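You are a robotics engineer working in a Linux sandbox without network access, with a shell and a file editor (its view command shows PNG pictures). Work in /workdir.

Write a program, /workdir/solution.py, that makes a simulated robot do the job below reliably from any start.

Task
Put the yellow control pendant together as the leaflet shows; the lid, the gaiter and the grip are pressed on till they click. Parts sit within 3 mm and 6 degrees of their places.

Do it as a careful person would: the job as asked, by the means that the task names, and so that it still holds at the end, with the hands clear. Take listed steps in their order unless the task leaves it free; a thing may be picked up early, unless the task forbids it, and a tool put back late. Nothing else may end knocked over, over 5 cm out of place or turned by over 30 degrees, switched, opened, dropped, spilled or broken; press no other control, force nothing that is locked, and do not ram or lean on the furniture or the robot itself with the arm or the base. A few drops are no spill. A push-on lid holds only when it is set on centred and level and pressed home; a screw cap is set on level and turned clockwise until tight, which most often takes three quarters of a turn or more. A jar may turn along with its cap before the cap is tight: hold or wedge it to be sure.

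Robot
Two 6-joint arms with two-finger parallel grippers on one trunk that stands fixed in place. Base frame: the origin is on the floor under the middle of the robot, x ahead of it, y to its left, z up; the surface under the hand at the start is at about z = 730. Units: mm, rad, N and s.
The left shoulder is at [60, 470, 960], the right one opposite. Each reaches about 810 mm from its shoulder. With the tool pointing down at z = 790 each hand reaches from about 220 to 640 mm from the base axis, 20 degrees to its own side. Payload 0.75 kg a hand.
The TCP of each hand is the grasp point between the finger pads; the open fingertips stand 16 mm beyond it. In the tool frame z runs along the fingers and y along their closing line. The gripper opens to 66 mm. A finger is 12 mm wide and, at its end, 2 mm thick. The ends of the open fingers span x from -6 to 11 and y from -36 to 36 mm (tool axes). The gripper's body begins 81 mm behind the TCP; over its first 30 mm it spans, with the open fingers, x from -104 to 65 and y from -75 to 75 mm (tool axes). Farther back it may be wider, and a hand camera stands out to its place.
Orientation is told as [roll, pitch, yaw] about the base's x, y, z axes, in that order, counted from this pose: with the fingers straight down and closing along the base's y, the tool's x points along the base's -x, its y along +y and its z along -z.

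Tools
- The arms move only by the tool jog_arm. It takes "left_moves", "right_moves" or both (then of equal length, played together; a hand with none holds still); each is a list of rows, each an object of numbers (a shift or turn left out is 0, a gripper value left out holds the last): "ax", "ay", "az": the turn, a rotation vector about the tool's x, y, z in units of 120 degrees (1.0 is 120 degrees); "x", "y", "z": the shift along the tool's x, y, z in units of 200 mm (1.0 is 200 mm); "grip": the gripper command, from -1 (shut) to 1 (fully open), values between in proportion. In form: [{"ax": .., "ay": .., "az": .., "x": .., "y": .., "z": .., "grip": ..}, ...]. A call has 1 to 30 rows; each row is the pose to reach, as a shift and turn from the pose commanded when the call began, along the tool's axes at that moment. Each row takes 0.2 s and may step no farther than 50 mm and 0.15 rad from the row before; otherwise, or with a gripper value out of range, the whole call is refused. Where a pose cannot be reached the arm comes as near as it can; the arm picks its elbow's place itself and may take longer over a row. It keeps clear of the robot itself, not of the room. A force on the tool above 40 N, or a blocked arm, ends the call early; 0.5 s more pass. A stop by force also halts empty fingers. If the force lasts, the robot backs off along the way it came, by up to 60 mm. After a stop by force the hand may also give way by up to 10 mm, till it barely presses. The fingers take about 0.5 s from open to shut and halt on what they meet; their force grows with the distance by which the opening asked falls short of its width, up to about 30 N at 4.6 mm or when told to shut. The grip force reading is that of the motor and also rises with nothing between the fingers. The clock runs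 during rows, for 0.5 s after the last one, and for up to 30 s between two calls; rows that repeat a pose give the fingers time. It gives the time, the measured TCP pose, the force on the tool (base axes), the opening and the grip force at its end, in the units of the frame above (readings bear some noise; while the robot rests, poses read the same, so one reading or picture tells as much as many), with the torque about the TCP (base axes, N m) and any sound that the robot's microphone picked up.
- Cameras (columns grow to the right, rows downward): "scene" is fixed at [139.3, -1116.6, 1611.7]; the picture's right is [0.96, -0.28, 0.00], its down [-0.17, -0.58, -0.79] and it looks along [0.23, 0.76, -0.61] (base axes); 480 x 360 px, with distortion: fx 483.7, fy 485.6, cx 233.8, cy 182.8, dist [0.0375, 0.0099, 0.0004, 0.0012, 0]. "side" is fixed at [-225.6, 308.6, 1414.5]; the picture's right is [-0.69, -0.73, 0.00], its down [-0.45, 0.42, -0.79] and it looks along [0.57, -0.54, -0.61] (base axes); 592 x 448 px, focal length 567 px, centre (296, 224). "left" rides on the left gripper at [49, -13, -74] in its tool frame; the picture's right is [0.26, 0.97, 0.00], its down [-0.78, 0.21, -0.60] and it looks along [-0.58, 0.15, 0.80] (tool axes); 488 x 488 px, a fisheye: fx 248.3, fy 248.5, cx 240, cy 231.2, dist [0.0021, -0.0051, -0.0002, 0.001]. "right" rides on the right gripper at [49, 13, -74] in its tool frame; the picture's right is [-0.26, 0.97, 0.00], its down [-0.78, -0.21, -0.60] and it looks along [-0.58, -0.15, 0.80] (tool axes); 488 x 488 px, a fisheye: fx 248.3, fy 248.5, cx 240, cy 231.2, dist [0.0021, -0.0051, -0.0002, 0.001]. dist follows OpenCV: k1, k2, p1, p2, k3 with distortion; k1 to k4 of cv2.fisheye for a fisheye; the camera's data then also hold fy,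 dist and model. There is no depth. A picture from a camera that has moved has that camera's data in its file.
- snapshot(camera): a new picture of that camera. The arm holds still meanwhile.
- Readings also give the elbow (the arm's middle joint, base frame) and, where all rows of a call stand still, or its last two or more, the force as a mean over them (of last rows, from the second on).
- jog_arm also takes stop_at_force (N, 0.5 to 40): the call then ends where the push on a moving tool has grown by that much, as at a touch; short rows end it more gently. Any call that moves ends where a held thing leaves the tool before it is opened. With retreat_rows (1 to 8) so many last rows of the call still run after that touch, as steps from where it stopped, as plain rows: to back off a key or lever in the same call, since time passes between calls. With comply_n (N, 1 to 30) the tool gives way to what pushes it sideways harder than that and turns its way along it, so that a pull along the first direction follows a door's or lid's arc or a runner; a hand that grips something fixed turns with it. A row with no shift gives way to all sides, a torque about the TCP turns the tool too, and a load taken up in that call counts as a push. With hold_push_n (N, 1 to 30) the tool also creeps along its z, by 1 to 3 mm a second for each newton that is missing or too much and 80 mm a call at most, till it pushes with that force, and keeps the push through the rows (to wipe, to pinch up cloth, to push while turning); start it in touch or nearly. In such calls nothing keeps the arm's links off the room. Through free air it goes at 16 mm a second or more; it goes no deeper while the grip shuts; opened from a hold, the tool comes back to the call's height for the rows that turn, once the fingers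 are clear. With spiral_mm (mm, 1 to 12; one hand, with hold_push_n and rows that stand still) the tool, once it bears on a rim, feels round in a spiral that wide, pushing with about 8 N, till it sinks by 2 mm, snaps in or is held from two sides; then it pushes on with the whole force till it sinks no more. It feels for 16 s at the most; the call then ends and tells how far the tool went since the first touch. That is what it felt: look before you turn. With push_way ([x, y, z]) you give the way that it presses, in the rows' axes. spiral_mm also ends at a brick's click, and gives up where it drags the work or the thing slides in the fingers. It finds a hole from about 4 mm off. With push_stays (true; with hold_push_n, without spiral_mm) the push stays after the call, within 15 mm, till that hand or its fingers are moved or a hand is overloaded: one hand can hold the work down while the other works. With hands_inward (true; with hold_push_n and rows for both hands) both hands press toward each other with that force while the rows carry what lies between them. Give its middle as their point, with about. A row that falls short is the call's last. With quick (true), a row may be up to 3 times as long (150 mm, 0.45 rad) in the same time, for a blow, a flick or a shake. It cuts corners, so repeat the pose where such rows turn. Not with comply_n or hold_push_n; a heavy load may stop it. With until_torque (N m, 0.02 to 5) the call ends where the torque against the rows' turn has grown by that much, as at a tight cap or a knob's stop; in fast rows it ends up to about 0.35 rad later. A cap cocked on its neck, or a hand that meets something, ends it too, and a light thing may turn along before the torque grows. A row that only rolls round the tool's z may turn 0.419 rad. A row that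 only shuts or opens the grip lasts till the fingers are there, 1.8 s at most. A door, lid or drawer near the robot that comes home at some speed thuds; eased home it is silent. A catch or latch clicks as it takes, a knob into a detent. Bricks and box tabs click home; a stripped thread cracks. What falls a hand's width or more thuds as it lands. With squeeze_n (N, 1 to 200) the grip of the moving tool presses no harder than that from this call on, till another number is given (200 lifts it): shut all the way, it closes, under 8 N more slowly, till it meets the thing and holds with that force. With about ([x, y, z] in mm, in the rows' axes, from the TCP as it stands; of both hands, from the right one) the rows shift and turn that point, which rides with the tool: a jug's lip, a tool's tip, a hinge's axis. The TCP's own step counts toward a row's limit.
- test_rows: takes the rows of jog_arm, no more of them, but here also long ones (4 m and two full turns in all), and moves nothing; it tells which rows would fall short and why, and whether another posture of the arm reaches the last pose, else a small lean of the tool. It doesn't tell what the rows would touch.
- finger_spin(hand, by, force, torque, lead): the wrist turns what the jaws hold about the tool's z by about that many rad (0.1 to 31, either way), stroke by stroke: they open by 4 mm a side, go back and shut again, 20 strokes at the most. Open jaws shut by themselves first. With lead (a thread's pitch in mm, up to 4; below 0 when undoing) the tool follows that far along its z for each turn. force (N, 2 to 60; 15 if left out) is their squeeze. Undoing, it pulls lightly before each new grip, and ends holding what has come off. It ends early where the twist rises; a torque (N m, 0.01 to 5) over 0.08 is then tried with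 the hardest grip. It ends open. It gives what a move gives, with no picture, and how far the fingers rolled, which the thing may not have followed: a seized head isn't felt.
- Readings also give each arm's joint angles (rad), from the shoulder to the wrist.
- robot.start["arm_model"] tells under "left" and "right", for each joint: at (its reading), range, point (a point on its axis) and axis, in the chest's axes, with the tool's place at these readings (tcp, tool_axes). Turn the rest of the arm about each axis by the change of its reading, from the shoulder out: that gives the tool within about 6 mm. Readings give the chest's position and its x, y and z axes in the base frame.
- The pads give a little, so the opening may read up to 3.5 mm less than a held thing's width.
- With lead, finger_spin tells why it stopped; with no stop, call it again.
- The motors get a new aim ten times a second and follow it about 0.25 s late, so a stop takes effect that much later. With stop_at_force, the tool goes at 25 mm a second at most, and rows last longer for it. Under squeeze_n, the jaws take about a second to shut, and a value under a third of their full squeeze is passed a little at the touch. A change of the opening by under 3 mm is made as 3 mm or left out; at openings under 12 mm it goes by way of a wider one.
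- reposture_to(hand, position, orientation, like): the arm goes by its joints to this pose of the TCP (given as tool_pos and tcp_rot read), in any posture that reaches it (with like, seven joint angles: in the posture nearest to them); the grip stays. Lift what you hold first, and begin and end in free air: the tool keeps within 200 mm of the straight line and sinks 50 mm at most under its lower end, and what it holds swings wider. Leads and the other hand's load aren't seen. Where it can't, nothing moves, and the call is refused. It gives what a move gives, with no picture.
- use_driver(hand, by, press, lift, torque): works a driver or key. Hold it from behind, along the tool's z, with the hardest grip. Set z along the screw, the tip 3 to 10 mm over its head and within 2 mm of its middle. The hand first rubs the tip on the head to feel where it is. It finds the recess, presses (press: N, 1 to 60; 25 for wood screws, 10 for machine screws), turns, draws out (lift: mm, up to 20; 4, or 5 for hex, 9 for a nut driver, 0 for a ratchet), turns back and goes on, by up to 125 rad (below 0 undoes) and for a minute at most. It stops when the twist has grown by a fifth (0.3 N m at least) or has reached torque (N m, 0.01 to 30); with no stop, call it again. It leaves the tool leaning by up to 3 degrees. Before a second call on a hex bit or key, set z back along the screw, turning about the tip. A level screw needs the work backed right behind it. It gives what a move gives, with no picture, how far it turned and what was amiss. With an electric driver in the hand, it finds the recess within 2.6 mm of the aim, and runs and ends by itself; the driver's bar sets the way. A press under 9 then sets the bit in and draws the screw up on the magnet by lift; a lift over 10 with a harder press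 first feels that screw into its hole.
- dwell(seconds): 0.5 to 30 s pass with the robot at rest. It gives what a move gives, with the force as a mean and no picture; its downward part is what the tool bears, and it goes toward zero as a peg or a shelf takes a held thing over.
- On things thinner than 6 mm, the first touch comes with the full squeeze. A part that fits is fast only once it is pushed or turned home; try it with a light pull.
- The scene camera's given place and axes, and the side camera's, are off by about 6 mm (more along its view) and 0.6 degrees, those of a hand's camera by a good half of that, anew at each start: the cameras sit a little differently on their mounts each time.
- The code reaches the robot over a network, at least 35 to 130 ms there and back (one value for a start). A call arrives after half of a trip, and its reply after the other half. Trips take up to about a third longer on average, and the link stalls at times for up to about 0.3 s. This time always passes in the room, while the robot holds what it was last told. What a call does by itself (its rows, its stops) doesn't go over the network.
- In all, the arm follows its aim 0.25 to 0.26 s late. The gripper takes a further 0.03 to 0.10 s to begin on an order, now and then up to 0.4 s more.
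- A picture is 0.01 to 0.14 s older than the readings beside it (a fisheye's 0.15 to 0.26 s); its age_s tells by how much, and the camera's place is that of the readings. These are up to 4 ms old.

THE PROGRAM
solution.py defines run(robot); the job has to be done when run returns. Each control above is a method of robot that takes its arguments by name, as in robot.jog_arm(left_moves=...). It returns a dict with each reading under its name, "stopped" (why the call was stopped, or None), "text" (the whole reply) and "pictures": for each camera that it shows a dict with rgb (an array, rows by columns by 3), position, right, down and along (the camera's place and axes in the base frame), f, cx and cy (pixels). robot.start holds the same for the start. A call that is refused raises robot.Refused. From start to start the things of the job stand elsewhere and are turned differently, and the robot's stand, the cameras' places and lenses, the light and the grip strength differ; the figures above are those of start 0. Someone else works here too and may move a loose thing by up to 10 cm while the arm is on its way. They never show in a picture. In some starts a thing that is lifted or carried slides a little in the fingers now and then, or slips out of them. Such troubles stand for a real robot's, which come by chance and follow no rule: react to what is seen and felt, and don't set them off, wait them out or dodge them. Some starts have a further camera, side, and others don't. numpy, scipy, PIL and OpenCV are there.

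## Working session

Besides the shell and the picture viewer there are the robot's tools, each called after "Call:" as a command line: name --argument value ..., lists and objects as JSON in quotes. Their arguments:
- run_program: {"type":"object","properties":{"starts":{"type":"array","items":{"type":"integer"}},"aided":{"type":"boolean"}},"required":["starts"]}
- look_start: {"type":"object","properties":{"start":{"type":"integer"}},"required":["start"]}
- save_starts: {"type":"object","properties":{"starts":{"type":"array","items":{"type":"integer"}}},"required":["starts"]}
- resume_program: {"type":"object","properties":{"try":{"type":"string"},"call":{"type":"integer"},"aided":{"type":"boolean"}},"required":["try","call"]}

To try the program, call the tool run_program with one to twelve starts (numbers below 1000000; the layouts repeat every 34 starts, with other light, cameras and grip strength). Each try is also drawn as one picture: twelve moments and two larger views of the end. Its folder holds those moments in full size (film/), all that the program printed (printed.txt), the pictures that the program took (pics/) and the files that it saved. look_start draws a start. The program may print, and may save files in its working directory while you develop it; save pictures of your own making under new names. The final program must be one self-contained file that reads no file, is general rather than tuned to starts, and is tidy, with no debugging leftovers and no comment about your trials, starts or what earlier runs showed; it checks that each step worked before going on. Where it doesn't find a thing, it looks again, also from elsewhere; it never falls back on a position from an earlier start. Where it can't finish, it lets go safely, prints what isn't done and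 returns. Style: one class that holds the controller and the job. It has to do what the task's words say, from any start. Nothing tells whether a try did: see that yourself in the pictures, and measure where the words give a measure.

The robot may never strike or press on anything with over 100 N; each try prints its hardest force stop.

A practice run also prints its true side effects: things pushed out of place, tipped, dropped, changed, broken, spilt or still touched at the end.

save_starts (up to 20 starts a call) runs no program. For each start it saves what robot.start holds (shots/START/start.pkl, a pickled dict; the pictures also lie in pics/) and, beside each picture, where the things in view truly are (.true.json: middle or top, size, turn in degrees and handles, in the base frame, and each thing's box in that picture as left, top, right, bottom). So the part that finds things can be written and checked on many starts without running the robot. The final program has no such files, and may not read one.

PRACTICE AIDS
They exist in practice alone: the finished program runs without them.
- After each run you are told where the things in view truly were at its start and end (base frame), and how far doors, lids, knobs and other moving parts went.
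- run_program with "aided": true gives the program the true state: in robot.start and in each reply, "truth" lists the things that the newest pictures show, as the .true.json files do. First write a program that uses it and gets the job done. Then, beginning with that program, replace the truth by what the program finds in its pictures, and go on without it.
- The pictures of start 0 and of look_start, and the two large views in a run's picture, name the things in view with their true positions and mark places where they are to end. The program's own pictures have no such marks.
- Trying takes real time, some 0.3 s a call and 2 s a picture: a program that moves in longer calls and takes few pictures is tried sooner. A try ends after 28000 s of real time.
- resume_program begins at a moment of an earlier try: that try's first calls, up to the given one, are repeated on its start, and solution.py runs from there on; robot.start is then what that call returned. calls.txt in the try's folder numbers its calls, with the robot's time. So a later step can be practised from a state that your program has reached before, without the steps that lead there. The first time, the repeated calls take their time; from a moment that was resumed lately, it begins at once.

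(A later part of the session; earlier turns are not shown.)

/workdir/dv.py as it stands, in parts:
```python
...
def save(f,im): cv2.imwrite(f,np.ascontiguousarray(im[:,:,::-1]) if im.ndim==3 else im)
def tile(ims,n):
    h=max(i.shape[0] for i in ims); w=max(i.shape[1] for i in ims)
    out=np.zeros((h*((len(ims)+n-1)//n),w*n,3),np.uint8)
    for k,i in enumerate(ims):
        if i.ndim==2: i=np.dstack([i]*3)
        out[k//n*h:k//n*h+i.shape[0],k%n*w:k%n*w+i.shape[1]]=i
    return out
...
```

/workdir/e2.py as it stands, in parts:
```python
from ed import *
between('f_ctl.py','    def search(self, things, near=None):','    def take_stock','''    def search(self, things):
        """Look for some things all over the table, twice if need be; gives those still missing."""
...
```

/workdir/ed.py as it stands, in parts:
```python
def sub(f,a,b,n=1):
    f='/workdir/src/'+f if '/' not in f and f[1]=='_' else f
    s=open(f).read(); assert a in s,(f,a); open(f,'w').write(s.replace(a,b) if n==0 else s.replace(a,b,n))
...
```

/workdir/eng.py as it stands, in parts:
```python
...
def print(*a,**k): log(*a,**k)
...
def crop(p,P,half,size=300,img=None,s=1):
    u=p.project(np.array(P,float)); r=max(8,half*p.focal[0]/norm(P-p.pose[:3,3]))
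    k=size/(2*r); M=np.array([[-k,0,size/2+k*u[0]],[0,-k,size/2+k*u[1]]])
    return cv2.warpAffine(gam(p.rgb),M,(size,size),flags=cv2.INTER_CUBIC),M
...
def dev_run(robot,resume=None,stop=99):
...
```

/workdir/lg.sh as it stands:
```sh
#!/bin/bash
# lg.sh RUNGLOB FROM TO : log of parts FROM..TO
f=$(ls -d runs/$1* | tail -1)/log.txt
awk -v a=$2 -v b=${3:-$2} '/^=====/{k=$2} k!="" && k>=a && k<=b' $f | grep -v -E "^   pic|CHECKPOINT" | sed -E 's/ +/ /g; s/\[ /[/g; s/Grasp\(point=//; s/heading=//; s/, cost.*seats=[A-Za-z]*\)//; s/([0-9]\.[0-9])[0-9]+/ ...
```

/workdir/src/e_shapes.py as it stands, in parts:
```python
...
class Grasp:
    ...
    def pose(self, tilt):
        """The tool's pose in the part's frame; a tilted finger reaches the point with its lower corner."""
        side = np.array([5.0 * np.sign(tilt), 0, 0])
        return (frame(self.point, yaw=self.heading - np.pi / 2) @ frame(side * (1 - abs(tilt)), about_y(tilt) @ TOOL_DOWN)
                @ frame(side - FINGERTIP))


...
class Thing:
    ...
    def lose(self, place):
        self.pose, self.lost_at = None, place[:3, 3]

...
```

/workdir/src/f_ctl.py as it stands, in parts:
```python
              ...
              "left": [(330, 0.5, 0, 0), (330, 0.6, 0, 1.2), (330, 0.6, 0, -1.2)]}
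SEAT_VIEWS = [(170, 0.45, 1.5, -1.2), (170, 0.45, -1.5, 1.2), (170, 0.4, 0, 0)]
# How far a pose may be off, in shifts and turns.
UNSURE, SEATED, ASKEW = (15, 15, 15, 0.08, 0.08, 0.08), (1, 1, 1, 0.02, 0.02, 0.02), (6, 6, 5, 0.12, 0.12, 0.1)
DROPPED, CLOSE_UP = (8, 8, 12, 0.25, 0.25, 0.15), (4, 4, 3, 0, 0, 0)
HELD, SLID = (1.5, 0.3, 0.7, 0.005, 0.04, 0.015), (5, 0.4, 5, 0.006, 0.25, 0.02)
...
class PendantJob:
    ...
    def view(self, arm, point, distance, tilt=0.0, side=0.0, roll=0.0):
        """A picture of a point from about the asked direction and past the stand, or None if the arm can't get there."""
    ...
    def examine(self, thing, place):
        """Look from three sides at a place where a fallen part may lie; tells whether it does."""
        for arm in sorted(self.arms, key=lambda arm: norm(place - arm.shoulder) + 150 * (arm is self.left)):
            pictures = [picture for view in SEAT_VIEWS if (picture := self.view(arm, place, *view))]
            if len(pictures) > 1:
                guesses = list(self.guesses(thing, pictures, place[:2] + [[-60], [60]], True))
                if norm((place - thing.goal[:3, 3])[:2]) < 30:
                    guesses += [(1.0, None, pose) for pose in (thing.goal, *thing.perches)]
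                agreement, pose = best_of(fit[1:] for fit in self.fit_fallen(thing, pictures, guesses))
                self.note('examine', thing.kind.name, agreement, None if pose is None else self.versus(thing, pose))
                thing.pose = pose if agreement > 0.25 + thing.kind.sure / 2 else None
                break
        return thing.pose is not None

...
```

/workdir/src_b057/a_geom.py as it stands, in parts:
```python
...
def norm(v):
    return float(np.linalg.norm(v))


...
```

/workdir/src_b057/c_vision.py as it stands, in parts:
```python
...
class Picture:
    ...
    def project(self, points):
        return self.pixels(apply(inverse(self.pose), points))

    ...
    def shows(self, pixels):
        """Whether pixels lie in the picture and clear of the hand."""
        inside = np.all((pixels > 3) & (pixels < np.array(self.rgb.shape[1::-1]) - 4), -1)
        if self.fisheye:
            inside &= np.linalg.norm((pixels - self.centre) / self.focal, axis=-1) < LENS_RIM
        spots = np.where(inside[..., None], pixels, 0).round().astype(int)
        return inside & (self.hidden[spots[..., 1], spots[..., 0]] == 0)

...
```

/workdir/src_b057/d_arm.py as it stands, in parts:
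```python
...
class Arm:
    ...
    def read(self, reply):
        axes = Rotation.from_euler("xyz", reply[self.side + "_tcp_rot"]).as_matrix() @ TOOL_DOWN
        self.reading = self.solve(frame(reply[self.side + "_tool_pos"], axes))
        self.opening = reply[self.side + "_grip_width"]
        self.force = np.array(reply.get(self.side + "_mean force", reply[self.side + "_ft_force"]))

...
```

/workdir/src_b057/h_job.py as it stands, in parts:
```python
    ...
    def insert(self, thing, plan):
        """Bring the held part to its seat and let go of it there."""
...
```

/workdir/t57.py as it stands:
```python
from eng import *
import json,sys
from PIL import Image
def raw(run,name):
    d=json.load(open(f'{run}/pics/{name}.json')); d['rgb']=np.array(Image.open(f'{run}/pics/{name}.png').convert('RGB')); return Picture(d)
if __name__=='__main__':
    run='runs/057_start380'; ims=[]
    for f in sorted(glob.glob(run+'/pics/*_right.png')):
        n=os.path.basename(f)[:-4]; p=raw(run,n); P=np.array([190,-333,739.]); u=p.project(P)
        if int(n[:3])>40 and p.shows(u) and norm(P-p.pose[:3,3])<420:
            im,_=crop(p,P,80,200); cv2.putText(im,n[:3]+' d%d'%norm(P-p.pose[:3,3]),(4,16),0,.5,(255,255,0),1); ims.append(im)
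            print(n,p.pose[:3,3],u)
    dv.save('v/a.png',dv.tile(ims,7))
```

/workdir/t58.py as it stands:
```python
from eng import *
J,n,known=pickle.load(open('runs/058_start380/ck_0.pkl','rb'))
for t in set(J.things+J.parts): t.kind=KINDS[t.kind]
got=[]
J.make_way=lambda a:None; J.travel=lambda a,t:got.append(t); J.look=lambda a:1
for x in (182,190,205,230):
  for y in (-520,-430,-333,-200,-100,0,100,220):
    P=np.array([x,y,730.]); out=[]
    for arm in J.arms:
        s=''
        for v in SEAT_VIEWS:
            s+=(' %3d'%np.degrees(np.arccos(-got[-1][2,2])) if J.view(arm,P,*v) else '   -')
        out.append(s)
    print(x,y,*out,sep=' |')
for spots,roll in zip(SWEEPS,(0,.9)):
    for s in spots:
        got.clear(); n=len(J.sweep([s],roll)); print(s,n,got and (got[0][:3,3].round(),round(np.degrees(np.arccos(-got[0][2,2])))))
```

```bash
cd /workdir && python - <<'E'
from ed import *
sub('f_ctl.py',"SEAT_VIEWS = [(170, 0.45, 1.5, -1.2), (170, 0.45, -1.5, 1.2), (170, 0.4, 0, 0)]\n","""SEAT_VIEWS = [(170, 0.45, 1.5, -1.2), (170, 0.45, -1.5, 1.2), (170, 0.4, 0, 0)]
# Views from higher up, for places close by the stand.
HIGH_VIEWS = [(210, 0.4, -1.9, 0), (210, 0.4, 1.9, 0), (210, 0.3, 3.1, 0)]
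""")
sub('f_ctl.py',"            pictures = [picture for view in SEAT_VIEWS if (picture := self.view(arm, place, *view))]\n",
"            pictures = list(islice(filter(None, (self.view(arm, place, *view) for view in SEAT_VIEWS + HIGH_VIEWS)), 3))\n")
E
sed -i 's/for v in SEAT_VIEWS:/for v in SEAT_VIEWS+HIGH_VIEWS:/; s/for x in (182,190,205,230)/for x in (182,195)/' t58.py && python t58.py | head -16
```

```text
182 |-520 |   -  29   -  22  41  22 |   -   -   -   -   -   -
182 |-430 |  40  36  17  32  22  17 |   -   -   -   -   -   -
182 |-333 |  25   -   -   -  22  22 |   -   -   -   -   -   -
182 |-200 |  25   -   -   -  22  34 |   -  31   -  29   -   -
182 |-100 |  25   -   -   -  22  17 |   -  25   -  21   -   -
182 |0 |  25   -   -   -  22  17 |   -  25   -  22   -  17
182 |100 |  25   -   -   -  21   - |   -  25   -  22   -  17
182 |220 |  39   -   -   -  33   - |   -  25   -  22   -  40
195 |-520 |  44  27  17  22  36  17 |   -   -   -   -   -   -
195 |-430 |  32  36  17  32  25  17 |   -   -   -   -   -   -
195 |-333 |  25   -  17  51  22  17 |   -   -   -   -   -   -
195 |-200 |  25   -  17   -  22  17 |   -  35   -  29   -   -
195 |-100 |  25   -   -   -  22  17 |   -  25   -  21   -   -
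195 |0 |  25   -   -   -  22  17 |   -  25   -  22   -  17
195 |100 |  25   -   -   -  21   - |   -  25   -  22   -  22
195 |220 |  35   -   -   -  33   - |   -  25  17  22   -  17
```

```bash
cd /workdir && cat > solution.py <<'E'
import sys; sys.path.insert(0,'/workdir')
import eng
from eng import *
_restore=eng.restore
def restore2(robot,f):
    J=_restore(robot,f)
    for arm in J.arms:
        arm.read(robot.start); arm.aim=arm.reading+arm.sag(arm.reading)
    J.reply=robot.start
    J.parts[0].lose(J.parts[0].pose)
    return J
eng.restore=restore2
def run(robot): dev_run(robot,resume='/workdir/runs/058_start380/ck_0.pkl',stop=2)
E
```

```text
(no output)
```

Call:
resume_program --try "057_start380" --call 48 --aided true

```text
start 380: the program ran to its end; ended at 363 s after 151 calls; force stops 0; side effects: none; picture: runs/059_start380/film.png
truly, at the start (base frame, mm): pendant case middle [431.0, -195.0, 754.0], turned 85.0 degrees; slot grommet middle [250.0, -368.0, 739.0], turned 121.0 degrees; damper ring middle [400.0, -361.0, 736.0], turned -55.0 degrees; slot grommet middle [222.0, -207.0, 739.0], turned 16.0 degrees; damper ring middle [265.0, -162.0, 736.0], turned 91.0 degrees; joystick board middle [357.0, 89.0, 779.0], turned -103.0 degrees; rubber keypad middle [461.0, -394.0, 744.0], turned 45.0 degrees; lid gasket middle [438.0, 70.0, 744.0], turned -103.0 degrees; clamp collar middle [203.0, -116.0, 734.0], turned 163.0 degrees; pendant lid middle [273.0, 95.0, 738.0], turned 91.0 degrees; stick gaiter middle [324.0, -142.0, 747.0], turned 133.0 degrees; stick grip middle [237.0, -318.0, 743.0], turned -26.0 degrees; wooden board rest middle [401.0, 79.0, 736.0], turned -103.0 degrees; pendant leaflet middle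 [660.0, -205.0, 863.0], turned -76.0 degrees
truly, at the end (base frame, mm): pendant case middle [431.0, -195.0, 754.0], turned 85.0 degrees; slot grommet middle [423.0, -285.0, 765.0], turned 84.0 degrees; damper ring middle [400.0, -361.0, 736.0], turned -55.0 degrees; slot grommet middle [439.0, -105.0, 765.0], turned 85.0 degrees; damper ring middle [265.0, -162.0, 736.0], turned 91.0 degrees; joystick board middle [357.0, 89.0, 779.0], turned -103.0 degrees; rubber keypad middle [461.0, -394.0, 744.0], turned 45.0 degrees; lid gasket middle [438.0, 70.0, 744.0], turned -103.0 degrees; clamp collar middle [203.0, -116.0, 734.0], turned 163.0 degrees; pendant lid middle [273.0, 95.0, 738.0], turned 91.0 degrees; stick gaiter middle [324.0, -142.0, 747.0], turned 133.0 degrees; stick grip middle [237.0, -318.0, 743.0], turned -26.0 degrees; wooden board rest middle [401.0, 79.0, 736.0], turned -103.0 degrees; pendant leaflet middle [660.0, -205.0, 863.0], turned -76.0 degrees
[145.6] the slot grommet does not sit well in the fingers
Stopped: dev stop. Not fitted: damper ring, damper ring, joystick board, keypad, gasket, lid, gaiter cpu 26
```

```bash
cd /workdir && ./lg.sh 059_start380 0 0 | grep -v "step\|travel" | head -50
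```

```text
===== 0 slot grommet cpu 0
 MOVED slot grommet [250.0, -368.0, 739.0] 121.0 0 -> [190.0, -333.0, 739.0] 108.0 0
[105.3] suspect slot grommet 0.9 0.8 err [-0. -1. -0.] yaw 1 tilt 0/0
[117.9] examine slot grommet 0.7 err [-1. -2. 0.] yaw 0 tilt 0/0
[117.9] rescue 3 right 2
[128.3] PLAN slot grommet right 8.0 [0. 0. 9.1] 21.6 36.0 (array([307. , -30.7]), 0)
[132.7] locate slot grommet 0.5 0.5 [-0.0 -0.6 1.1 0.0 0.2 -20.4]
[142.7] at grasp [-0.4 0.3 -0.1] [-0.8 -1.8 0.8]
[144.3] closed 13.3 20.3 [0.0 0.6 -0.9] [-0.5 -0.8 2.1]
[145.6] load 0.2 False None 13.3
[145.6] TROUBLE the slot grommet does not sit well in the fingers TRUE [59.8 207.2 -25.8] yaw -69 tilt 0 at [222.0, -207.0, 739.0]
[150.8] load 0.2 False None 13.3
[158.0] aside [0.3 0.7 1.0] [-2. -6.7 11.5]
 MOVED slot grommet [258.0, -88.0, 760.0] 27.0 1 -> [258.0, -86.0, 739.0] 27.0 0
[166.3] suspect slot grommet 0.9 0.9 err [2. -2. -2.] yaw 55 tilt 89/0
[182.5] examine slot grommet 0.8 err [1. -2. 3.] yaw -0 tilt 1/0
[182.5] PLAN slot grommet right -0.1 (0, 0, 4.5) 15 9.9 None
[193.7] locate slot grommet 0.8 0.8 [0.1 -0.5 -1.7 -0.1 0.1 -1.0]
[203.6] at grasp [0.8 0.6 0.7] [-0.6 -1.2 0.1]
[205.4] closed 13.5 18.9 [0.8 1.0 -0.1] [-0.6 -1.5 1.8 ]
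[206.8] load 0.8 True [-0.0 0.4 0.1 16.1 -0.3 9.3] 13.5
[210.4] load 0.8 True [-0.0 0.0 0.0 0.6 -0.0 -0.4] 13.3
[210.4] locate case 0.9 0.9 [0.2 0.5 1.0 0.0 1.2 -1.4]
[215.0] load 0.8 True [0.0 0.1 0.0 4.7 -0.2 3.1] 13.3
[215.0] locate case 0.8 0.8 [-0.0 -0.1 0.0 3.5 -0.2 1.1]
[217.6] lined up [-0.3 0.0 23.8] [2.2 -1.1 8.0]
[218.6] down 20 [-0.3 0.3 19.8] [0.5 0.1 1.1] 13.3
[223.6] load 0.8 True [-0.0 -0.0 -0.0 4.2 0.0 1.1] 13.3
[223.6] glance 0.9 [0.0 0.2 -0.0 1.3 -0.4 0.7]
[229.9] wiggle 1 [0.1 -0.4 14.3] [1.1 -1. 0.9] 13.3
[241.8] load 0.7 True [-0.0 -0.0 0.2 2.7 -0.9 3.8] 13.3
[241.8] end [0.3 -0.3 -0.1 ]
[246.3] locate case 0.8 0.8 [-0.0 -0.1 0.3 1.0 -2.5 -0.6]
[246.3] SEAT slot grommet 1 0.7 0.7 [-0.1 -0.0 -0. -4.4 3.1 -8.1] 0.2 TRUE [-0.4 0.1 0.2] yaw -1 tilt 0 at [423.0, -285.0, 765.0]
```

```bash
cd /workdir && python build.py && cp final.py solution.py && cp -r src src_b060 && grep -c "note(\|# dev\|workdir\|open(" solution.py
```

```text
unused arg outer_edges eye
2057 lines; >130: 20 >140: []
0
```

Call:
run_program --starts '[382,383,384,385,386,387,388,389,390,391,392,393]' --aided false

```text
start 382: the program ran to its end; ended at 1057 s after 606 calls; force stops 0; side effects: none; picture: runs/060_start382/film.png
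truly, at the start (base frame, mm): pendant case middle [482.0, -182.0, 754.0], turned -91.0 degrees; slot grommet middle [578.0, -265.0, 739.0], turned -47.0 degrees; damper ring middle [335.0, -304.0, 736.0], turned 8.0 degrees; slot grommet middle [286.0, -390.0, 739.0], turned -132.0 degrees; damper ring middle [601.0, -417.0, 736.0], turned 58.0 degrees; joystick board middle [475.0, 192.0, 775.0], turned -102.0 degrees; rubber keypad middle [379.0, -386.0, 744.0], turned -90.0 degrees; lid gasket middle [566.0, 107.0, 744.0], turned -89.0 degrees; clamp collar middle [309.0, -68.0, 734.0], turned -158.0 degrees; pendant lid middle [373.0, 94.0, 738.0], turned -95.0 degrees; stick gaiter middle [318.0, -199.0, 747.0], turned 102.0 degrees; stick grip middle [275.0, 26.0, 743.0], turned 114.0 degrees; wooden board rest middle [528.0, 107.0, 736.0], turned -89.0 degrees
truly, at the end (base frame, mm): pendant case middle [482.0, -182.0, 754.0], turned -91.0 degrees; slot grommet middle [483.0, -91.0, 765.0], turned -92.0 degrees; slot grommet middle [481.0, -271.0, 765.0], turned 89.0 degrees; damper ring middle [483.0, -119.0, 752.0], turned 73.0 degrees; joystick board middle [482.0, -181.0, 795.0], turned -91.0 degrees; rubber keypad middle [482.0, -157.0, 774.0], turned 89.0 degrees; lid gasket middle [482.0, -181.0, 776.0], turned 89.0 degrees; clamp collar middle [481.0, -217.0, 791.0], turned -30.0 degrees; pendant lid middle [482.0, -182.0, 779.0], turned -91.0 degrees; stick gaiter middle [482.0, -217.0, 800.0], turned 96.0 degrees; stick grip middle [482.0, -216.0, 832.0], turned 71.0 degrees; wooden board rest middle [526.0, 108.0, 736.0], turned -89.0 degrees
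The pendant is put together.

start 383: the program ran to its end; ended at 1009 s after 601 calls; force stops 0; side effects: none; picture: runs/060_start383/film.png
truly, at the start (base frame, mm): pendant case middle [420.0, -120.0, 754.0], turned -93.0 degrees; slot grommet middle [305.0, -92.0, 739.0], turned 56.0 degrees; damper ring middle [305.0, -226.0, 736.0], turned -5.0 degrees; slot grommet middle [420.0, -288.0, 739.0], turned 146.0 degrees; damper ring middle [532.0, -399.0, 736.0], turned -166.0 degrees; joystick board middle [400.0, 126.0, 779.0], turned -76.0 degrees; rubber keypad middle [412.0, -349.0, 744.0], turned -92.0 degrees; lid gasket middle [508.0, 139.0, 744.0], turned -88.0 degrees; clamp collar middle [256.0, -299.0, 734.0], turned 2.0 degrees; pendant lid middle [269.0, 81.0, 738.0], turned -102.0 degrees; stick gaiter middle [506.0, -297.0, 747.0], turned -117.0 degrees; stick grip middle [279.0, -152.0, 743.0], turned 17.0 degrees; wooden board rest middle [470.0, 138.0, 736.0], turned -88.0 degrees; pendant leaflet middle [672.0, -84.0, 863.0], turned -89.0 degrees
truly, at the end (base frame, mm): pendant case middle [420.0, -120.0, 754.0], turned -93.0 degrees; slot grommet middle [424.0, -30.0, 765.0], turned -93.0 degrees; damper ring middle [417.0, -182.0, 752.0], turned -68.0 degrees; slot grommet middle [415.0, -210.0, 765.0], turned -93.0 degrees; damper ring middle [423.0, -57.0, 752.0], turned -57.0 degrees; joystick board middle [420.0, -120.0, 795.0], turned -93.0 degrees; rubber keypad middle [421.0, -95.0, 774.0], turned 89.0 degrees; lid gasket middle [420.0, -120.0, 776.0], turned -93.0 degrees; clamp collar middle [418.0, -156.0, 791.0], turned -44.0 degrees; pendant lid middle [420.0, -120.0, 779.0], turned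 -93.0 degrees; stick gaiter middle [418.0, -155.0, 800.0], turned -56.0 degrees; stick grip middle [418.0, -155.0, 832.0], turned -76.0 degrees; wooden board rest middle [469.0, 138.0, 736.0], turned -88.0 degrees; pendant leaflet middle [672.0, -84.0, 863.0], turned -89.0 degrees
The pendant is put together.

start 384: the program ran to its end; ended at 1200 s after 681 calls; force stops 0; side effects: none; picture: runs/060_start384/film.png
truly, at the start (base frame, mm): pendant case middle [496.0, -129.0, 754.0], turned -87.0 degrees; slot grommet middle [491.0, -416.0, 739.0], turned 8.0 degrees; damper ring middle [599.0, -253.0, 736.0], turned -11.0 degrees; slot grommet middle [353.0, -221.0, 739.0], turned 49.0 degrees; damper ring middle [429.0, -342.0, 736.0], turned 112.0 degrees; joystick board middle [555.0, 231.0, 776.0], turned 69.0 degrees; rubber keypad middle [568.0, -380.0, 744.0], turned 6.0 degrees; lid gasket middle [655.0, 165.0, 744.0], turned -83.0 degrees; clamp collar middle [374.0, -145.0, 734.0], turned 104.0 degrees; pendant lid middle [366.0, 126.0, 738.0], turned 65.0 degrees; stick gaiter middle [442.0, -286.0, 747.0], turned -168.0 degrees; stick grip middle [417.0, -394.0, 743.0], turned -29.0 degrees; wooden board rest middle [617.0, 160.0, 736.0], turned -83.0 degrees
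truly, at the end (base frame, mm): pendant case middle [497.0, -129.0, 754.0], turned -87.0 degrees; slot grommet middle [500.0, -219.0, 765.0], turned 93.0 degrees; damper ring middle [499.0, -192.0, 752.0], turned -35.0 degrees; slot grommet middle [492.0, -39.0, 765.0], turned -86.0 degrees; damper ring middle [493.0, -67.0, 752.0], turned -140.0 degrees; joystick board middle [496.0, -129.0, 795.0], turned -87.0 degrees; rubber keypad middle [495.0, -105.0, 774.0], turned -87.0 degrees; lid gasket middle [496.0, -129.0, 776.0], turned -87.0 degrees; clamp collar middle [498.0, -165.0, 791.0], turned -162.0 degrees; pendant lid middle [497.0, -129.0, 779.0], turned -87.0 degrees; stick gaiter middle [498.0, -164.0, 800.0], turned -26.0 degrees; stick grip middle [498.0, -164.0, 832.0], turned -112.0 degrees; wooden board rest middle [617.0, 160.0, 736.0], turned -83.0 degrees
The pendant is put together.

start 385: the program ran to its end; ended at 946 s after 572 calls; force stops 0; side effects: none; picture: runs/060_start385/film.png
truly, at the start (base frame, mm): pendant case middle [452.0, -188.0, 754.0], turned -91.0 degrees; slot grommet middle [360.0, -189.0, 739.0], turned 47.0 degrees; damper ring middle [612.0, -239.0, 736.0], turned -137.0 degrees; slot grommet middle [551.0, -371.0, 739.0], turned -113.0 degrees; damper ring middle [480.0, -24.0, 736.0], turned -105.0 degrees; joystick board middle [471.0, 75.0, 779.0], turned -100.0 degrees; rubber keypad middle [583.0, -89.0, 744.0], turned 22.0 degrees; lid gasket middle [553.0, 60.0, 744.0], turned -100.0 degrees; clamp collar middle [309.0, -100.0, 734.0], turned 20.0 degrees; pendant lid middle [325.0, 115.0, 738.0], turned -87.0 degrees; stick gaiter middle [335.0, -450.0, 747.0], turned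 -114.0 degrees; stick grip middle [328.0, -362.0, 743.0], turned -15.0 degrees; wooden board rest middle [516.0, 67.0, 736.0], turned -100.0 degrees; pendant leaflet middle [752.0, -158.0, 863.0], turned -87.0 degrees
truly, at the end (base frame, mm): pendant case middle [452.0, -188.0, 754.0], turned -91.0 degrees; slot grommet middle [451.0, -278.0, 765.0], turned 89.0 degrees; damper ring middle [451.0, -250.0, 752.0], turned -174.0 degrees; slot grommet middle [453.0, -98.0, 765.0], turned -91.0 degrees; damper ring middle [453.0, -125.0, 752.0], turned -165.0 degrees; joystick board middle [452.0, -188.0, 795.0], turned -91.0 degrees; rubber keypad middle [452.0, -163.0, 774.0], turned -91.0 degrees; lid gasket middle [452.0, -188.0, 776.0], turned -90.0 degrees; clamp collar middle [452.0, -222.0, 791.0], turned 6.0 degrees; pendant lid middle [452.0, -188.0, 779.0], turned -91.0 degrees; stick gaiter middle [452.0, -223.0, 800.0], turned -130.0 degrees; stick grip middle [452.0, -223.0, 832.0], turned 152.0 degrees; wooden board rest middle [515.0, 67.0, 736.0], turned -100.0 degrees
The pendant is put together.

start 386: the program ran to its end; ended at 1115 s after 640 calls; force stops 0; side effects: none; picture: runs/060_start386/film.png
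truly, at the start (base frame, mm): pendant case middle [420.0, -160.0, 754.0], turned -90.0 degrees; slot grommet middle [415.0, -390.0, 739.0], turned -154.0 degrees; damper ring middle [275.0, -230.0, 736.0], turned -44.0 degrees; slot grommet middle [303.0, -357.0, 739.0], turned 94.0 degrees; damper ring middle [350.0, -309.0, 736.0], turned 138.0 degrees; joystick board middle [429.0, 151.0, 777.0], turned 101.0 degrees; rubber keypad middle [527.0, -231.0, 744.0], turned 114.0 degrees; lid gasket middle [516.0, 97.0, 744.0], turned -84.0 degrees; clamp collar middle [284.0, -114.0, 734.0], turned -155.0 degrees; pendant lid middle [271.0, 86.0, 738.0], turned -82.0 degrees; stick gaiter middle [528.0, -74.0, 747.0], turned -27.0 degrees; stick grip middle [377.0, -492.0, 743.0], turned -95.0 degrees; wooden board rest middle [478.0, 93.0, 736.0], turned -84.0 degrees; pendant leaflet middle [696.0, -204.0, 863.0], turned -83.0 degrees
truly, at the end (base frame, mm): pendant case middle [420.0, -160.0, 754.0], turned -90.0 degrees; slot grommet middle [420.0, -250.0, 765.0], turned -90.0 degrees; damper ring middle [420.0, -98.0, 752.0], turned -34.0 degrees; slot grommet middle [420.0, -70.0, 765.0], turned -90.0 degrees; damper ring middle [420.0, -222.0, 752.0], turned 94.0 degrees; joystick board middle [420.0, -160.0, 795.0], turned -90.0 degrees; rubber keypad middle [420.0, -135.0, 774.0], turned -91.0 degrees; lid gasket middle [420.0, -160.0, 776.0], turned 90.0 degrees; clamp collar middle [420.0, -195.0, 791.0], turned -178.0 degrees; pendant lid middle [420.0, -160.0, 779.0], turned -90.0 degrees; stick gaiter middle [420.0, -195.0, 800.0], turned -114.0 degrees; stick grip middle [420.0, -195.0, 832.0], turned 87.0 degrees; wooden board rest middle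 [477.0, 94.0, 736.0], turned -84.0 degrees; pendant leaflet middle [696.0, -204.0, 863.0], turned -83.0 degrees
The pendant is put together.

start 387: the program ran to its end; ended at 1180 s after 659 calls; force stops 0; side effects: none; picture: runs/060_start387/film.png
truly, at the start (base frame, mm): pendant case middle [520.0, -110.0, 754.0], turned -90.0 degrees; slot grommet middle [578.0, -262.0, 739.0], turned -165.0 degrees; damper ring middle [599.0, -24.0, 736.0], turned 25.0 degrees; slot grommet middle [333.0, -163.0, 739.0], turned -18.0 degrees; damper ring middle [399.0, -289.0, 736.0], turned 44.0 degrees; joystick board middle [452.0, 125.0, 779.0], turned -92.0 degrees; rubber keypad middle [592.0, -310.0, 744.0], turned -4.0 degrees; lid gasket middle [561.0, 142.0, 744.0], turned -90.0 degrees; clamp collar middle [395.0, -203.0, 734.0], turned -10.0 degrees; pendant lid middle [327.0, -9.0, 738.0], turned -92.0 degrees; stick gaiter middle [408.0, -423.0, 747.0], turned 1.0 degrees; stick grip middle [397.0, -20.0, 743.0], turned 17.0 degrees; wooden board rest middle [523.0, 142.0, 736.0], turned -90.0 degrees; pendant leaflet middle [735.0, -22.0, 863.0], turned -88.0 degrees
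truly, at the end (base frame, mm): pendant case middle [520.0, -110.0, 754.0], turned -90.0 degrees; slot grommet middle [520.0, -200.0, 765.0], turned -90.0 degrees; damper ring middle [520.0, -172.0, 752.0], turned -179.0 degrees; slot grommet middle [520.0, -20.0, 765.0], turned 90.0 degrees; damper ring middle [520.0, -48.0, 752.0], turned -29.0 degrees; joystick board middle [520.0, -110.0, 795.0], turned -90.0 degrees; rubber keypad middle [520.0, -85.0, 774.0], turned 90.0 degrees; lid gasket middle [520.0, -110.0, 776.0], turned 90.0 degrees; clamp collar middle [519.0, -145.0, 791.0], turned 79.0 degrees; pendant lid middle [520.0, -110.0, 779.0], turned -90.0 degrees; stick gaiter middle [520.0, -145.0, 800.0], turned -5.0 degrees; stick grip middle [520.0, -145.0, 832.0], turned -73.0 degrees; wooden board rest middle [523.0, 142.0, 736.0], turned -90.0 degrees
The pendant is put together.

start 388: the program ran to its end; ended at 1219 s after 653 calls; force stops 0; side effects: none; picture: runs/060_start388/film.png
truly, at the start (base frame, mm): pendant case middle [470.0, -160.0, 754.0], turned -90.0 degrees; slot grommet middle [313.0, -188.0, 739.0], turned -31.0 degrees; damper ring middle [468.0, -374.0, 736.0], turned 46.0 degrees; slot grommet middle [321.0, -324.0, 739.0], turned -114.0 degrees; damper ring middle [337.0, -398.0, 736.0], turned 162.0 degrees; joystick board middle [477.0, 116.0, 779.0], turned -97.0 degrees; rubber keypad middle [596.0, -431.0, 744.0], turned 30.0 degrees; lid gasket middle [537.0, 108.0, 744.0], turned -106.0 degrees; clamp collar middle [357.0, -63.0, 734.0], turned 51.0 degrees; pendant lid middle [349.0, 101.0, 738.0], turned -75.0 degrees; stick gaiter middle [574.0, -258.0, 747.0], turned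 -17.0 degrees; stick grip middle [592.0, -52.0, 743.0], turned -104.0 degrees; wooden board rest middle [500.0, 118.0, 736.0], turned -106.0 degrees
truly, at the end (base frame, mm): pendant case middle [470.0, -160.0, 754.0], turned -90.0 degrees; slot grommet middle [470.0, -70.0, 765.0], turned 90.0 degrees; damper ring middle [470.0, -98.0, 752.0], turned -55.0 degrees; slot grommet middle [470.0, -250.0, 765.0], turned -90.0 degrees; damper ring middle [470.0, -222.0, 752.0], turned 28.0 degrees; joystick board middle [470.0, -160.0, 795.0], turned -90.0 degrees; rubber keypad middle [470.0, -135.0, 774.0], turned 90.0 degrees; lid gasket middle [470.0, -160.0, 776.0], turned 90.0 degrees; clamp collar middle [469.0, -195.0, 791.0], turned 38.0 degrees; pendant lid middle [470.0, -160.0, 779.0], turned -90.0 degrees; stick gaiter middle [470.0, -195.0, 800.0], turned -143.0 degrees; stick grip middle [470.0, -195.0, 832.0], turned 118.0 degrees; wooden board rest middle [501.0, 118.0, 736.0], turned -106.0 degrees
The pendant is put together.

start 389: the program ran to its end; ended at 1224 s after 691 calls; force stops 0; side effects: none; picture: runs/060_start389/film.png
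truly, at the start (base frame, mm): pendant case middle [372.0, -198.0, 754.0], turned -90.0 degrees; slot grommet middle [332.0, -490.0, 739.0], turned -131.0 degrees; damper ring middle [499.0, -419.0, 736.0], turned 19.0 degrees; slot grommet middle [387.0, -375.0, 739.0], turned 78.0 degrees; damper ring middle [226.0, -371.0, 736.0], turned -149.0 degrees; joystick board middle [372.0, 131.0, 777.0], turned 72.0 degrees; rubber keypad middle [355.0, -435.0, 744.0], turned 146.0 degrees; lid gasket middle [435.0, 53.0, 744.0], turned -96.0 degrees; clamp collar middle [256.0, -271.0, 734.0], turned -78.0 degrees; pendant lid middle [214.0, 33.0, 738.0], turned -78.0 degrees; stick gaiter middle [473.0, -236.0, 747.0], turned 159.0 degrees; stick grip middle [233.0, -185.0, 743.0], turned 165.0 degrees; wooden board rest middle [397.0, 57.0, 736.0], turned -96.0 degrees; pendant leaflet middle [642.0, -231.0, 863.0], turned -87.0 degrees
truly, at the end (base frame, mm): pendant case middle [372.0, -198.0, 754.0], turned -90.0 degrees; slot grommet middle [372.0, -109.0, 765.0], turned -90.0 degrees; damper ring middle [373.0, -260.0, 752.0], turned 54.0 degrees; slot grommet middle [373.0, -289.0, 765.0], turned 90.0 degrees; damper ring middle [372.0, -136.0, 752.0], turned -141.0 degrees; joystick board middle [372.0, -198.0, 795.0], turned -90.0 degrees; rubber keypad middle [372.0, -173.0, 774.0], turned 90.0 degrees; lid gasket middle [372.0, -198.0, 776.0], turned 90.0 degrees; clamp collar middle [372.0, -233.0, 791.0], turned -134.0 degrees; pendant lid middle [372.0, -198.0, 779.0], turned -90.0 degrees; stick gaiter middle [373.0, -233.0, 800.0], turned 8.0 degrees; stick grip middle [372.0, -233.0, 832.0], turned 165.0 degrees; wooden board rest middle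 [393.0, 54.0, 736.0], turned -96.0 degrees; pendant leaflet middle [642.0, -231.0, 863.0], turned -87.0 degrees
The pendant is put together.

start 390: the program ran to its end; ended at 1050 s after 618 calls; force stops 0; side effects: none; picture: runs/060_start390/film.png
truly, at the start (base frame, mm): pendant case middle [395.0, -117.0, 754.0], turned 91.0 degrees; slot grommet middle [527.0, -130.0, 739.0], turned -88.0 degrees; damper ring middle [446.0, -259.0, 736.0], turned 3.0 degrees; slot grommet middle [274.0, -354.0, 739.0], turned -37.0 degrees; damper ring middle [472.0, -174.0, 736.0], turned -143.0 degrees; joystick board middle [442.0, 205.0, 774.0], turned -117.0 degrees; rubber keypad middle [258.0, -112.0, 744.0], turned -77.0 degrees; lid gasket middle [487.0, 100.0, 744.0], turned -90.0 degrees; clamp collar middle [364.0, -437.0, 734.0], turned -92.0 degrees; pendant lid middle [304.0, 160.0, 738.0], turned 79.0 degrees; stick gaiter middle [605.0, -349.0, 747.0], turned 74.0 degrees; stick grip middle [409.0, -338.0, 743.0], turned 89.0 degrees; wooden board rest middle [449.0, 100.0, 736.0], turned -90.0 degrees; pendant leaflet middle [680.0, -48.0, 863.0], turned -92.0 degrees
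truly, at the end (base frame, mm): pendant case middle [395.0, -117.0, 754.0], turned 91.0 degrees; slot grommet middle [395.0, -208.0, 765.0], turned 91.0 degrees; damper ring middle [396.0, -180.0, 752.0], turned 99.0 degrees; slot grommet middle [394.0, -28.0, 765.0], turned 90.0 degrees; damper ring middle [394.0, -55.0, 752.0], turned -98.0 degrees; joystick board middle [395.0, -117.0, 795.0], turned 91.0 degrees; rubber keypad middle [395.0, -142.0, 774.0], turned 91.0 degrees; lid gasket middle [395.0, -117.0, 776.0], turned -89.0 degrees; clamp collar middle [394.0, -82.0, 791.0], turned 48.0 degrees; pendant lid middle [395.0, -117.0, 779.0], turned 91.0 degrees; stick gaiter middle [394.0, -82.0, 800.0], turned 146.0 degrees; stick grip middle [394.0, -82.0, 832.0], turned 163.0 degrees; wooden board rest middle [449.0, 100.0, 736.0], turned -90.0 degrees
The pendant is put together.

start 391: the program ran to its end; ended at 1059 s after 611 calls; force stops 0; side effects: none; picture: runs/060_start391/film.png
truly, at the start (base frame, mm): pendant case middle [544.0, -107.0, 754.0], turned -90.0 degrees; slot grommet middle [332.0, -157.0, 739.0], turned -62.0 degrees; damper ring middle [539.0, -257.0, 736.0], turned -129.0 degrees; slot grommet middle [380.0, -354.0, 739.0], turned -17.0 degrees; damper ring middle [503.0, -274.0, 736.0], turned 100.0 degrees; joystick board middle [466.0, 113.0, 779.0], turned 96.0 degrees; rubber keypad middle [441.0, -351.0, 744.0], turned -90.0 degrees; lid gasket middle [558.0, 140.0, 744.0], turned -80.0 degrees; clamp collar middle [417.0, -193.0, 734.0], turned 70.0 degrees; pendant lid middle [328.0, 77.0, 738.0], turned -93.0 degrees; stick gaiter middle [329.0, -212.0, 747.0], turned 98.0 degrees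; stick grip middle [405.0, -10.0, 743.0], turned -158.0 degrees; wooden board rest middle [521.0, 134.0, 736.0], turned -80.0 degrees
truly, at the end (base frame, mm): pendant case middle [543.0, -108.0, 754.0], turned -90.0 degrees; slot grommet middle [543.0, -18.0, 765.0], turned 90.0 degrees; slot grommet middle [543.0, -198.0, 765.0], turned 90.0 degrees; joystick board middle [544.0, -108.0, 795.0], turned -90.0 degrees; rubber keypad middle [544.0, -82.0, 774.0], turned 90.0 degrees; lid gasket middle [543.0, -108.0, 776.0], turned 90.0 degrees; clamp collar middle [544.0, -142.0, 792.0], turned 162.0 degrees; pendant lid middle [543.0, -108.0, 779.0], turned -90.0 degrees; stick gaiter middle [544.0, -142.0, 801.0], turned 13.0 degrees; stick grip middle [544.0, -143.0, 832.0], turned 160.0 degrees; wooden board rest middle [521.0, 134.0, 736.0], turned -80.0 degrees
The pendant is put together.

start 392: the program ran to its end; ended at 1103 s after 649 calls; force stops 0; side effects: none; picture: runs/060_start392/film.png
truly, at the start (base frame, mm): pendant case middle [496.0, -108.0, 754.0], turned -89.0 degrees; slot grommet middle [357.0, -295.0, 739.0], turned 144.0 degrees; damper ring middle [553.0, -350.0, 736.0], turned 38.0 degrees; slot grommet middle [515.0, -350.0, 739.0], turned -9.0 degrees; damper ring middle [543.0, -398.0, 736.0], turned -91.0 degrees; joystick board middle [520.0, 148.0, 779.0], turned -77.0 degrees; rubber keypad middle [433.0, -292.0, 744.0], turned -36.0 degrees; lid gasket middle [601.0, 166.0, 744.0], turned -77.0 degrees; clamp collar middle [373.0, -186.0, 734.0], turned 31.0 degrees; pendant lid middle [368.0, 119.0, 738.0], turned -90.0 degrees; stick gaiter middle [604.0, -291.0, 747.0], turned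 31.0 degrees; stick grip middle [587.0, -184.0, 743.0], turned 4.0 degrees; wooden board rest middle [564.0, 158.0, 736.0], turned -77.0 degrees
truly, at the end (base frame, mm): pendant case middle [496.0, -108.0, 754.0], turned -89.0 degrees; slot grommet middle [494.0, -18.0, 765.0], turned -89.0 degrees; damper ring middle [497.0, -170.0, 752.0], turned 101.0 degrees; slot grommet middle [498.0, -198.0, 765.0], turned 91.0 degrees; damper ring middle [494.0, -46.0, 752.0], turned -165.0 degrees; joystick board middle [496.0, -108.0, 795.0], turned -89.0 degrees; rubber keypad middle [495.0, -83.0, 774.0], turned 91.0 degrees; lid gasket middle [496.0, -108.0, 776.0], turned -89.0 degrees; clamp collar middle [497.0, -143.0, 791.0], turned 108.0 degrees; pendant lid middle [496.0, -108.0, 779.0], turned -89.0 degrees; stick gaiter middle [497.0, -143.0, 800.0], turned 87.0 degrees; stick grip middle [496.0, -143.0, 832.0], turned -96.0 degrees; wooden board rest middle [564.0, 158.0, 736.0], turned -77.0 degrees
The pendant is put together.

start 393: the program ran to its end; ended at 1092 s after 634 calls; force stops 0; side effects: none; picture: runs/060_start393/film.png
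truly, at the start (base frame, mm): pendant case middle [413.0, -110.0, 754.0], turned 117.0 degrees; slot grommet middle [277.0, -243.0, 739.0], turned 79.0 degrees; damper ring middle [459.0, -265.0, 736.0], turned 158.0 degrees; slot grommet middle [226.0, -153.0, 739.0], turned -12.0 degrees; damper ring middle [262.0, -299.0, 736.0], turned -157.0 degrees; joystick board middle [382.0, 147.0, 779.0], turned -82.0 degrees; rubber keypad middle [344.0, -315.0, 744.0], turned -170.0 degrees; lid gasket middle [464.0, 159.0, 744.0], turned -82.0 degrees; clamp collar middle [196.0, -58.0, 734.0], turned 42.0 degrees; pendant lid middle [233.0, 175.0, 738.0], turned -117.0 degrees; stick gaiter middle [354.0, -446.0, 747.0], turned 170.0 degrees; stick grip middle [217.0, -329.0, 743.0], turned 78.0 degrees; wooden board rest middle [427.0, 154.0, 736.0], turned -82.0 degrees; pendant leaflet middle [634.0, -87.0, 863.0], turned -88.0 degrees
truly, at the end (base frame, mm): pendant case middle [413.0, -110.0, 754.0], turned 117.0 degrees; slot grommet middle [454.0, -190.0, 765.0], turned 117.0 degrees; damper ring middle [441.0, -165.0, 752.0], turned -100.0 degrees; slot grommet middle [372.0, -30.0, 765.0], turned 117.0 degrees; damper ring middle [385.0, -55.0, 752.0], turned 79.0 degrees; joystick board middle [413.0, -110.0, 795.0], turned 117.0 degrees; rubber keypad middle [424.0, -132.0, 774.0], turned -63.0 degrees; lid gasket middle [413.0, -110.0, 776.0], turned -63.0 degrees; clamp collar middle [397.0, -79.0, 791.0], turned 177.0 degrees; pendant lid middle [413.0, -110.0, 779.0], turned 117.0 degrees; stick gaiter middle [397.0, -79.0, 800.0], turned -163.0 degrees; stick grip middle [397.0, -78.0, 832.0], turned -78.0 degrees; wooden board rest middle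 [425.0, 155.0, 736.0], turned -82.0 degrees; pendant leaflet middle [634.0, -87.0, 863.0], turned -88.0 degrees
truly, parts that move: stapler arm turns from 0 (shut) to 9 (open) degrees: -0 at the start, -0 to -0 on the way, -0 at the end
The pendant is put together.
```

```bash
cd /workdir && cmp final.py solution.py && cmp solution.py runs/060_start391/solution.py && echo same && ls runs/060_start391 runs/060_start391/film && ls runs/060_start391/pics/*.png | wc -l && tail -3 runs/060_start391/calls.txt && grep -h "SEAT gaiter" runs/05[1-6]*/log.txt | sed -E 's/.*TRUE/TRUE/' | grep -oE "[0-9]+\.0\]$" | sort | uniq -c; grep -l "SEAT gaiter.*801.0\]" runs/*/log.txt | head
```

```text
same
runs/060_start391:
calls.txt
film
film.png
pics
printed.txt
solution.py

runs/060_start391/film:
00_0s.png
01_42s.png
02_81s.png
03_124s.png
04_180s.png
05_258s.png
06_355s.png
07_496s.png
08_685s.png
09_801s.png
10_937s.png
11_1059s.png
120
609 1054.0 s jog_arm
610 1054.0 s snapshot
611 1058.8 s jog_arm
     47 800.0]
```

View /workdir/runs/060_start391/film.png

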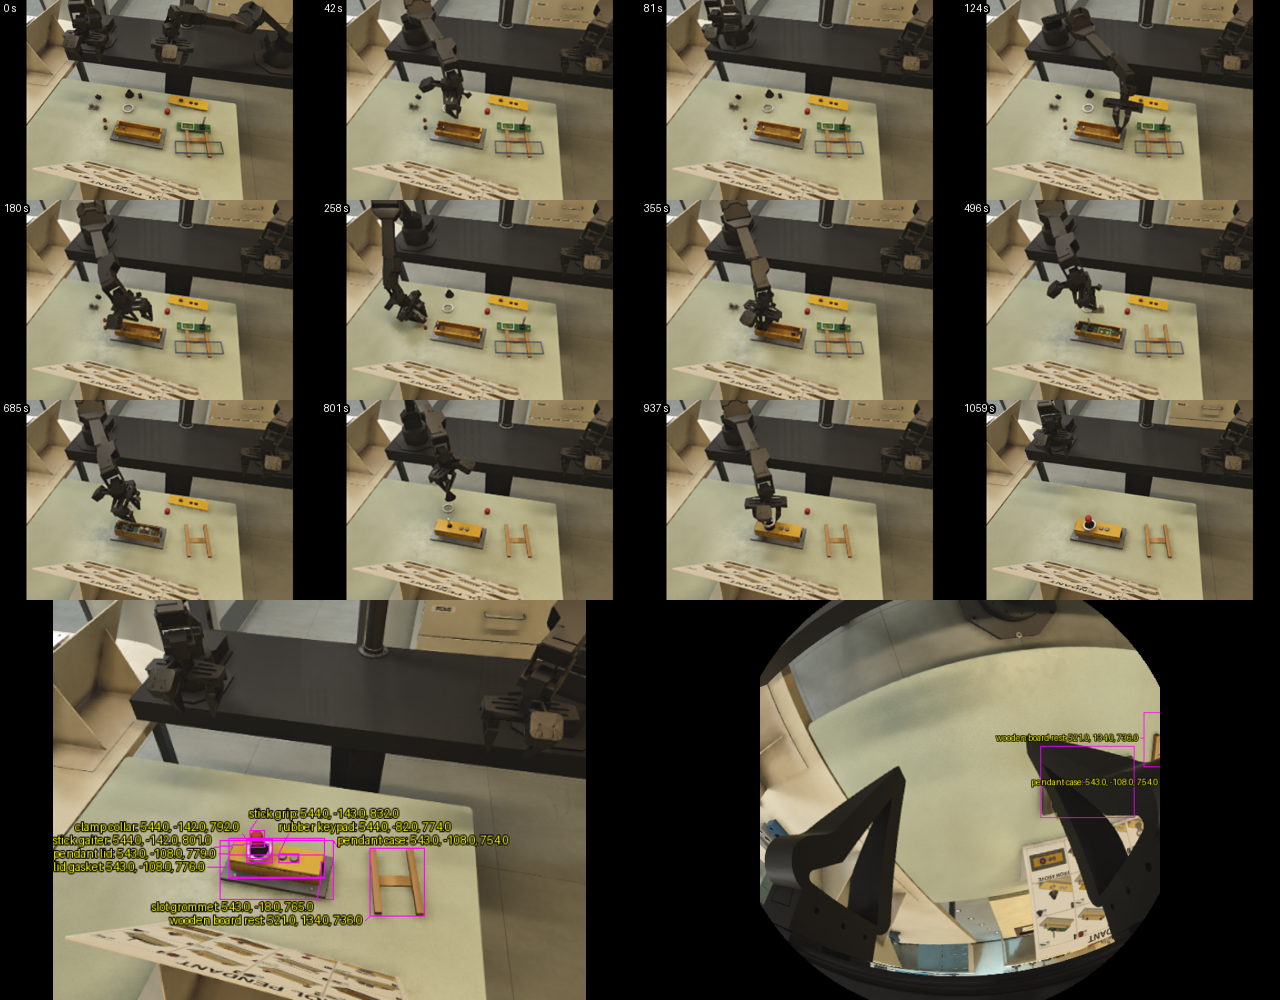

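```bash
cd /workdir && cat > t59.py <<'E'
from t57 import *
ims=[]
for run,C,lo,hi in (('runs/060_start382',(482,-182,745),300,470),('runs/060_start391',(543,-108,745),300,470)):
    snaps=[l.split() for l in open(run+'/calls.txt') if 'snapshot' in l]
    files=[f for f in sorted(glob.glob(run+'/pics/*.png')) if '/000_' not in f]
    print(run,len(snaps),len(files))
    row=[]
    for s,f in zip(snaps,files):
        n=os.path.basename(f)[:-4]; p=raw(run,n); P=np.array(C,float)
        if lo<float(s[1])<hi and 'right' in n and p.shows(p.project(P)) and norm(P-p.pose[:3,3])<260:
            im,_=crop(p,P,115,280); cv2.putText(im,run[-3:]+' t=%s'%s[1],(4,16),0,.5,(255,255,0),1); row.append(im)
    print(len(row)); ims+=row[:10]+[np.zeros((280,280,3),np.uint8)]*(10-len(row[:10]))
dv.save('v/a.png',dv.tile(ims,5))
E
python t59.py; awk '$2>770 && $2<900' runs/060_start391/calls.txt | awk '{printf "%s:%s%s ",$1,$2,($4=="snapshot"?"P":"")}'
```

```text
runs/060_start382 110 110
10
runs/060_start391 116 116
10
441:771.5 442:772.8 443:775.0 444:776.3 445:776.4P 446:781.3 447:781.4P 448:782.8 449:783.9 450:784.9 451:787.2 452:789.6 453:790.5 454:792.5 455:793.8 456:793.9P 457:800.6 458:804.6 459:804.6P 460:805.8 461:806.7 462:809.1 463:809.1P 464:812.5 465:813.6 466:814.8 467:814.8P 468:816.7 469:817.7 470:818.6 471:819.6 472:820.5 473:821.5 474:822.4 475:823.4 476:824.3 477:825.3 478:826.2 479:827.2 480:828.1 481:829.1 482:830.0 483:831.0 484:831.9 485:832.9 486:834.0 487:835.5 488:837.1 489:838.5 490:839.6 491:841.8 492:843.1 493:843.1P 494:851.2 495:855.0 496:855.0P 497:856.2 498:857.4 499:858.3 500:860.7 501:863.0 502:864.2 503:865.1 504:867.5 505:868.8 506:868.8P 507:870.5 508:871.9 509:873.2 510:877.8 511:877.8P 512:882.7 513:882.7P 514:888.3 515:888.3P 516:892.5 517:892.5P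 
```

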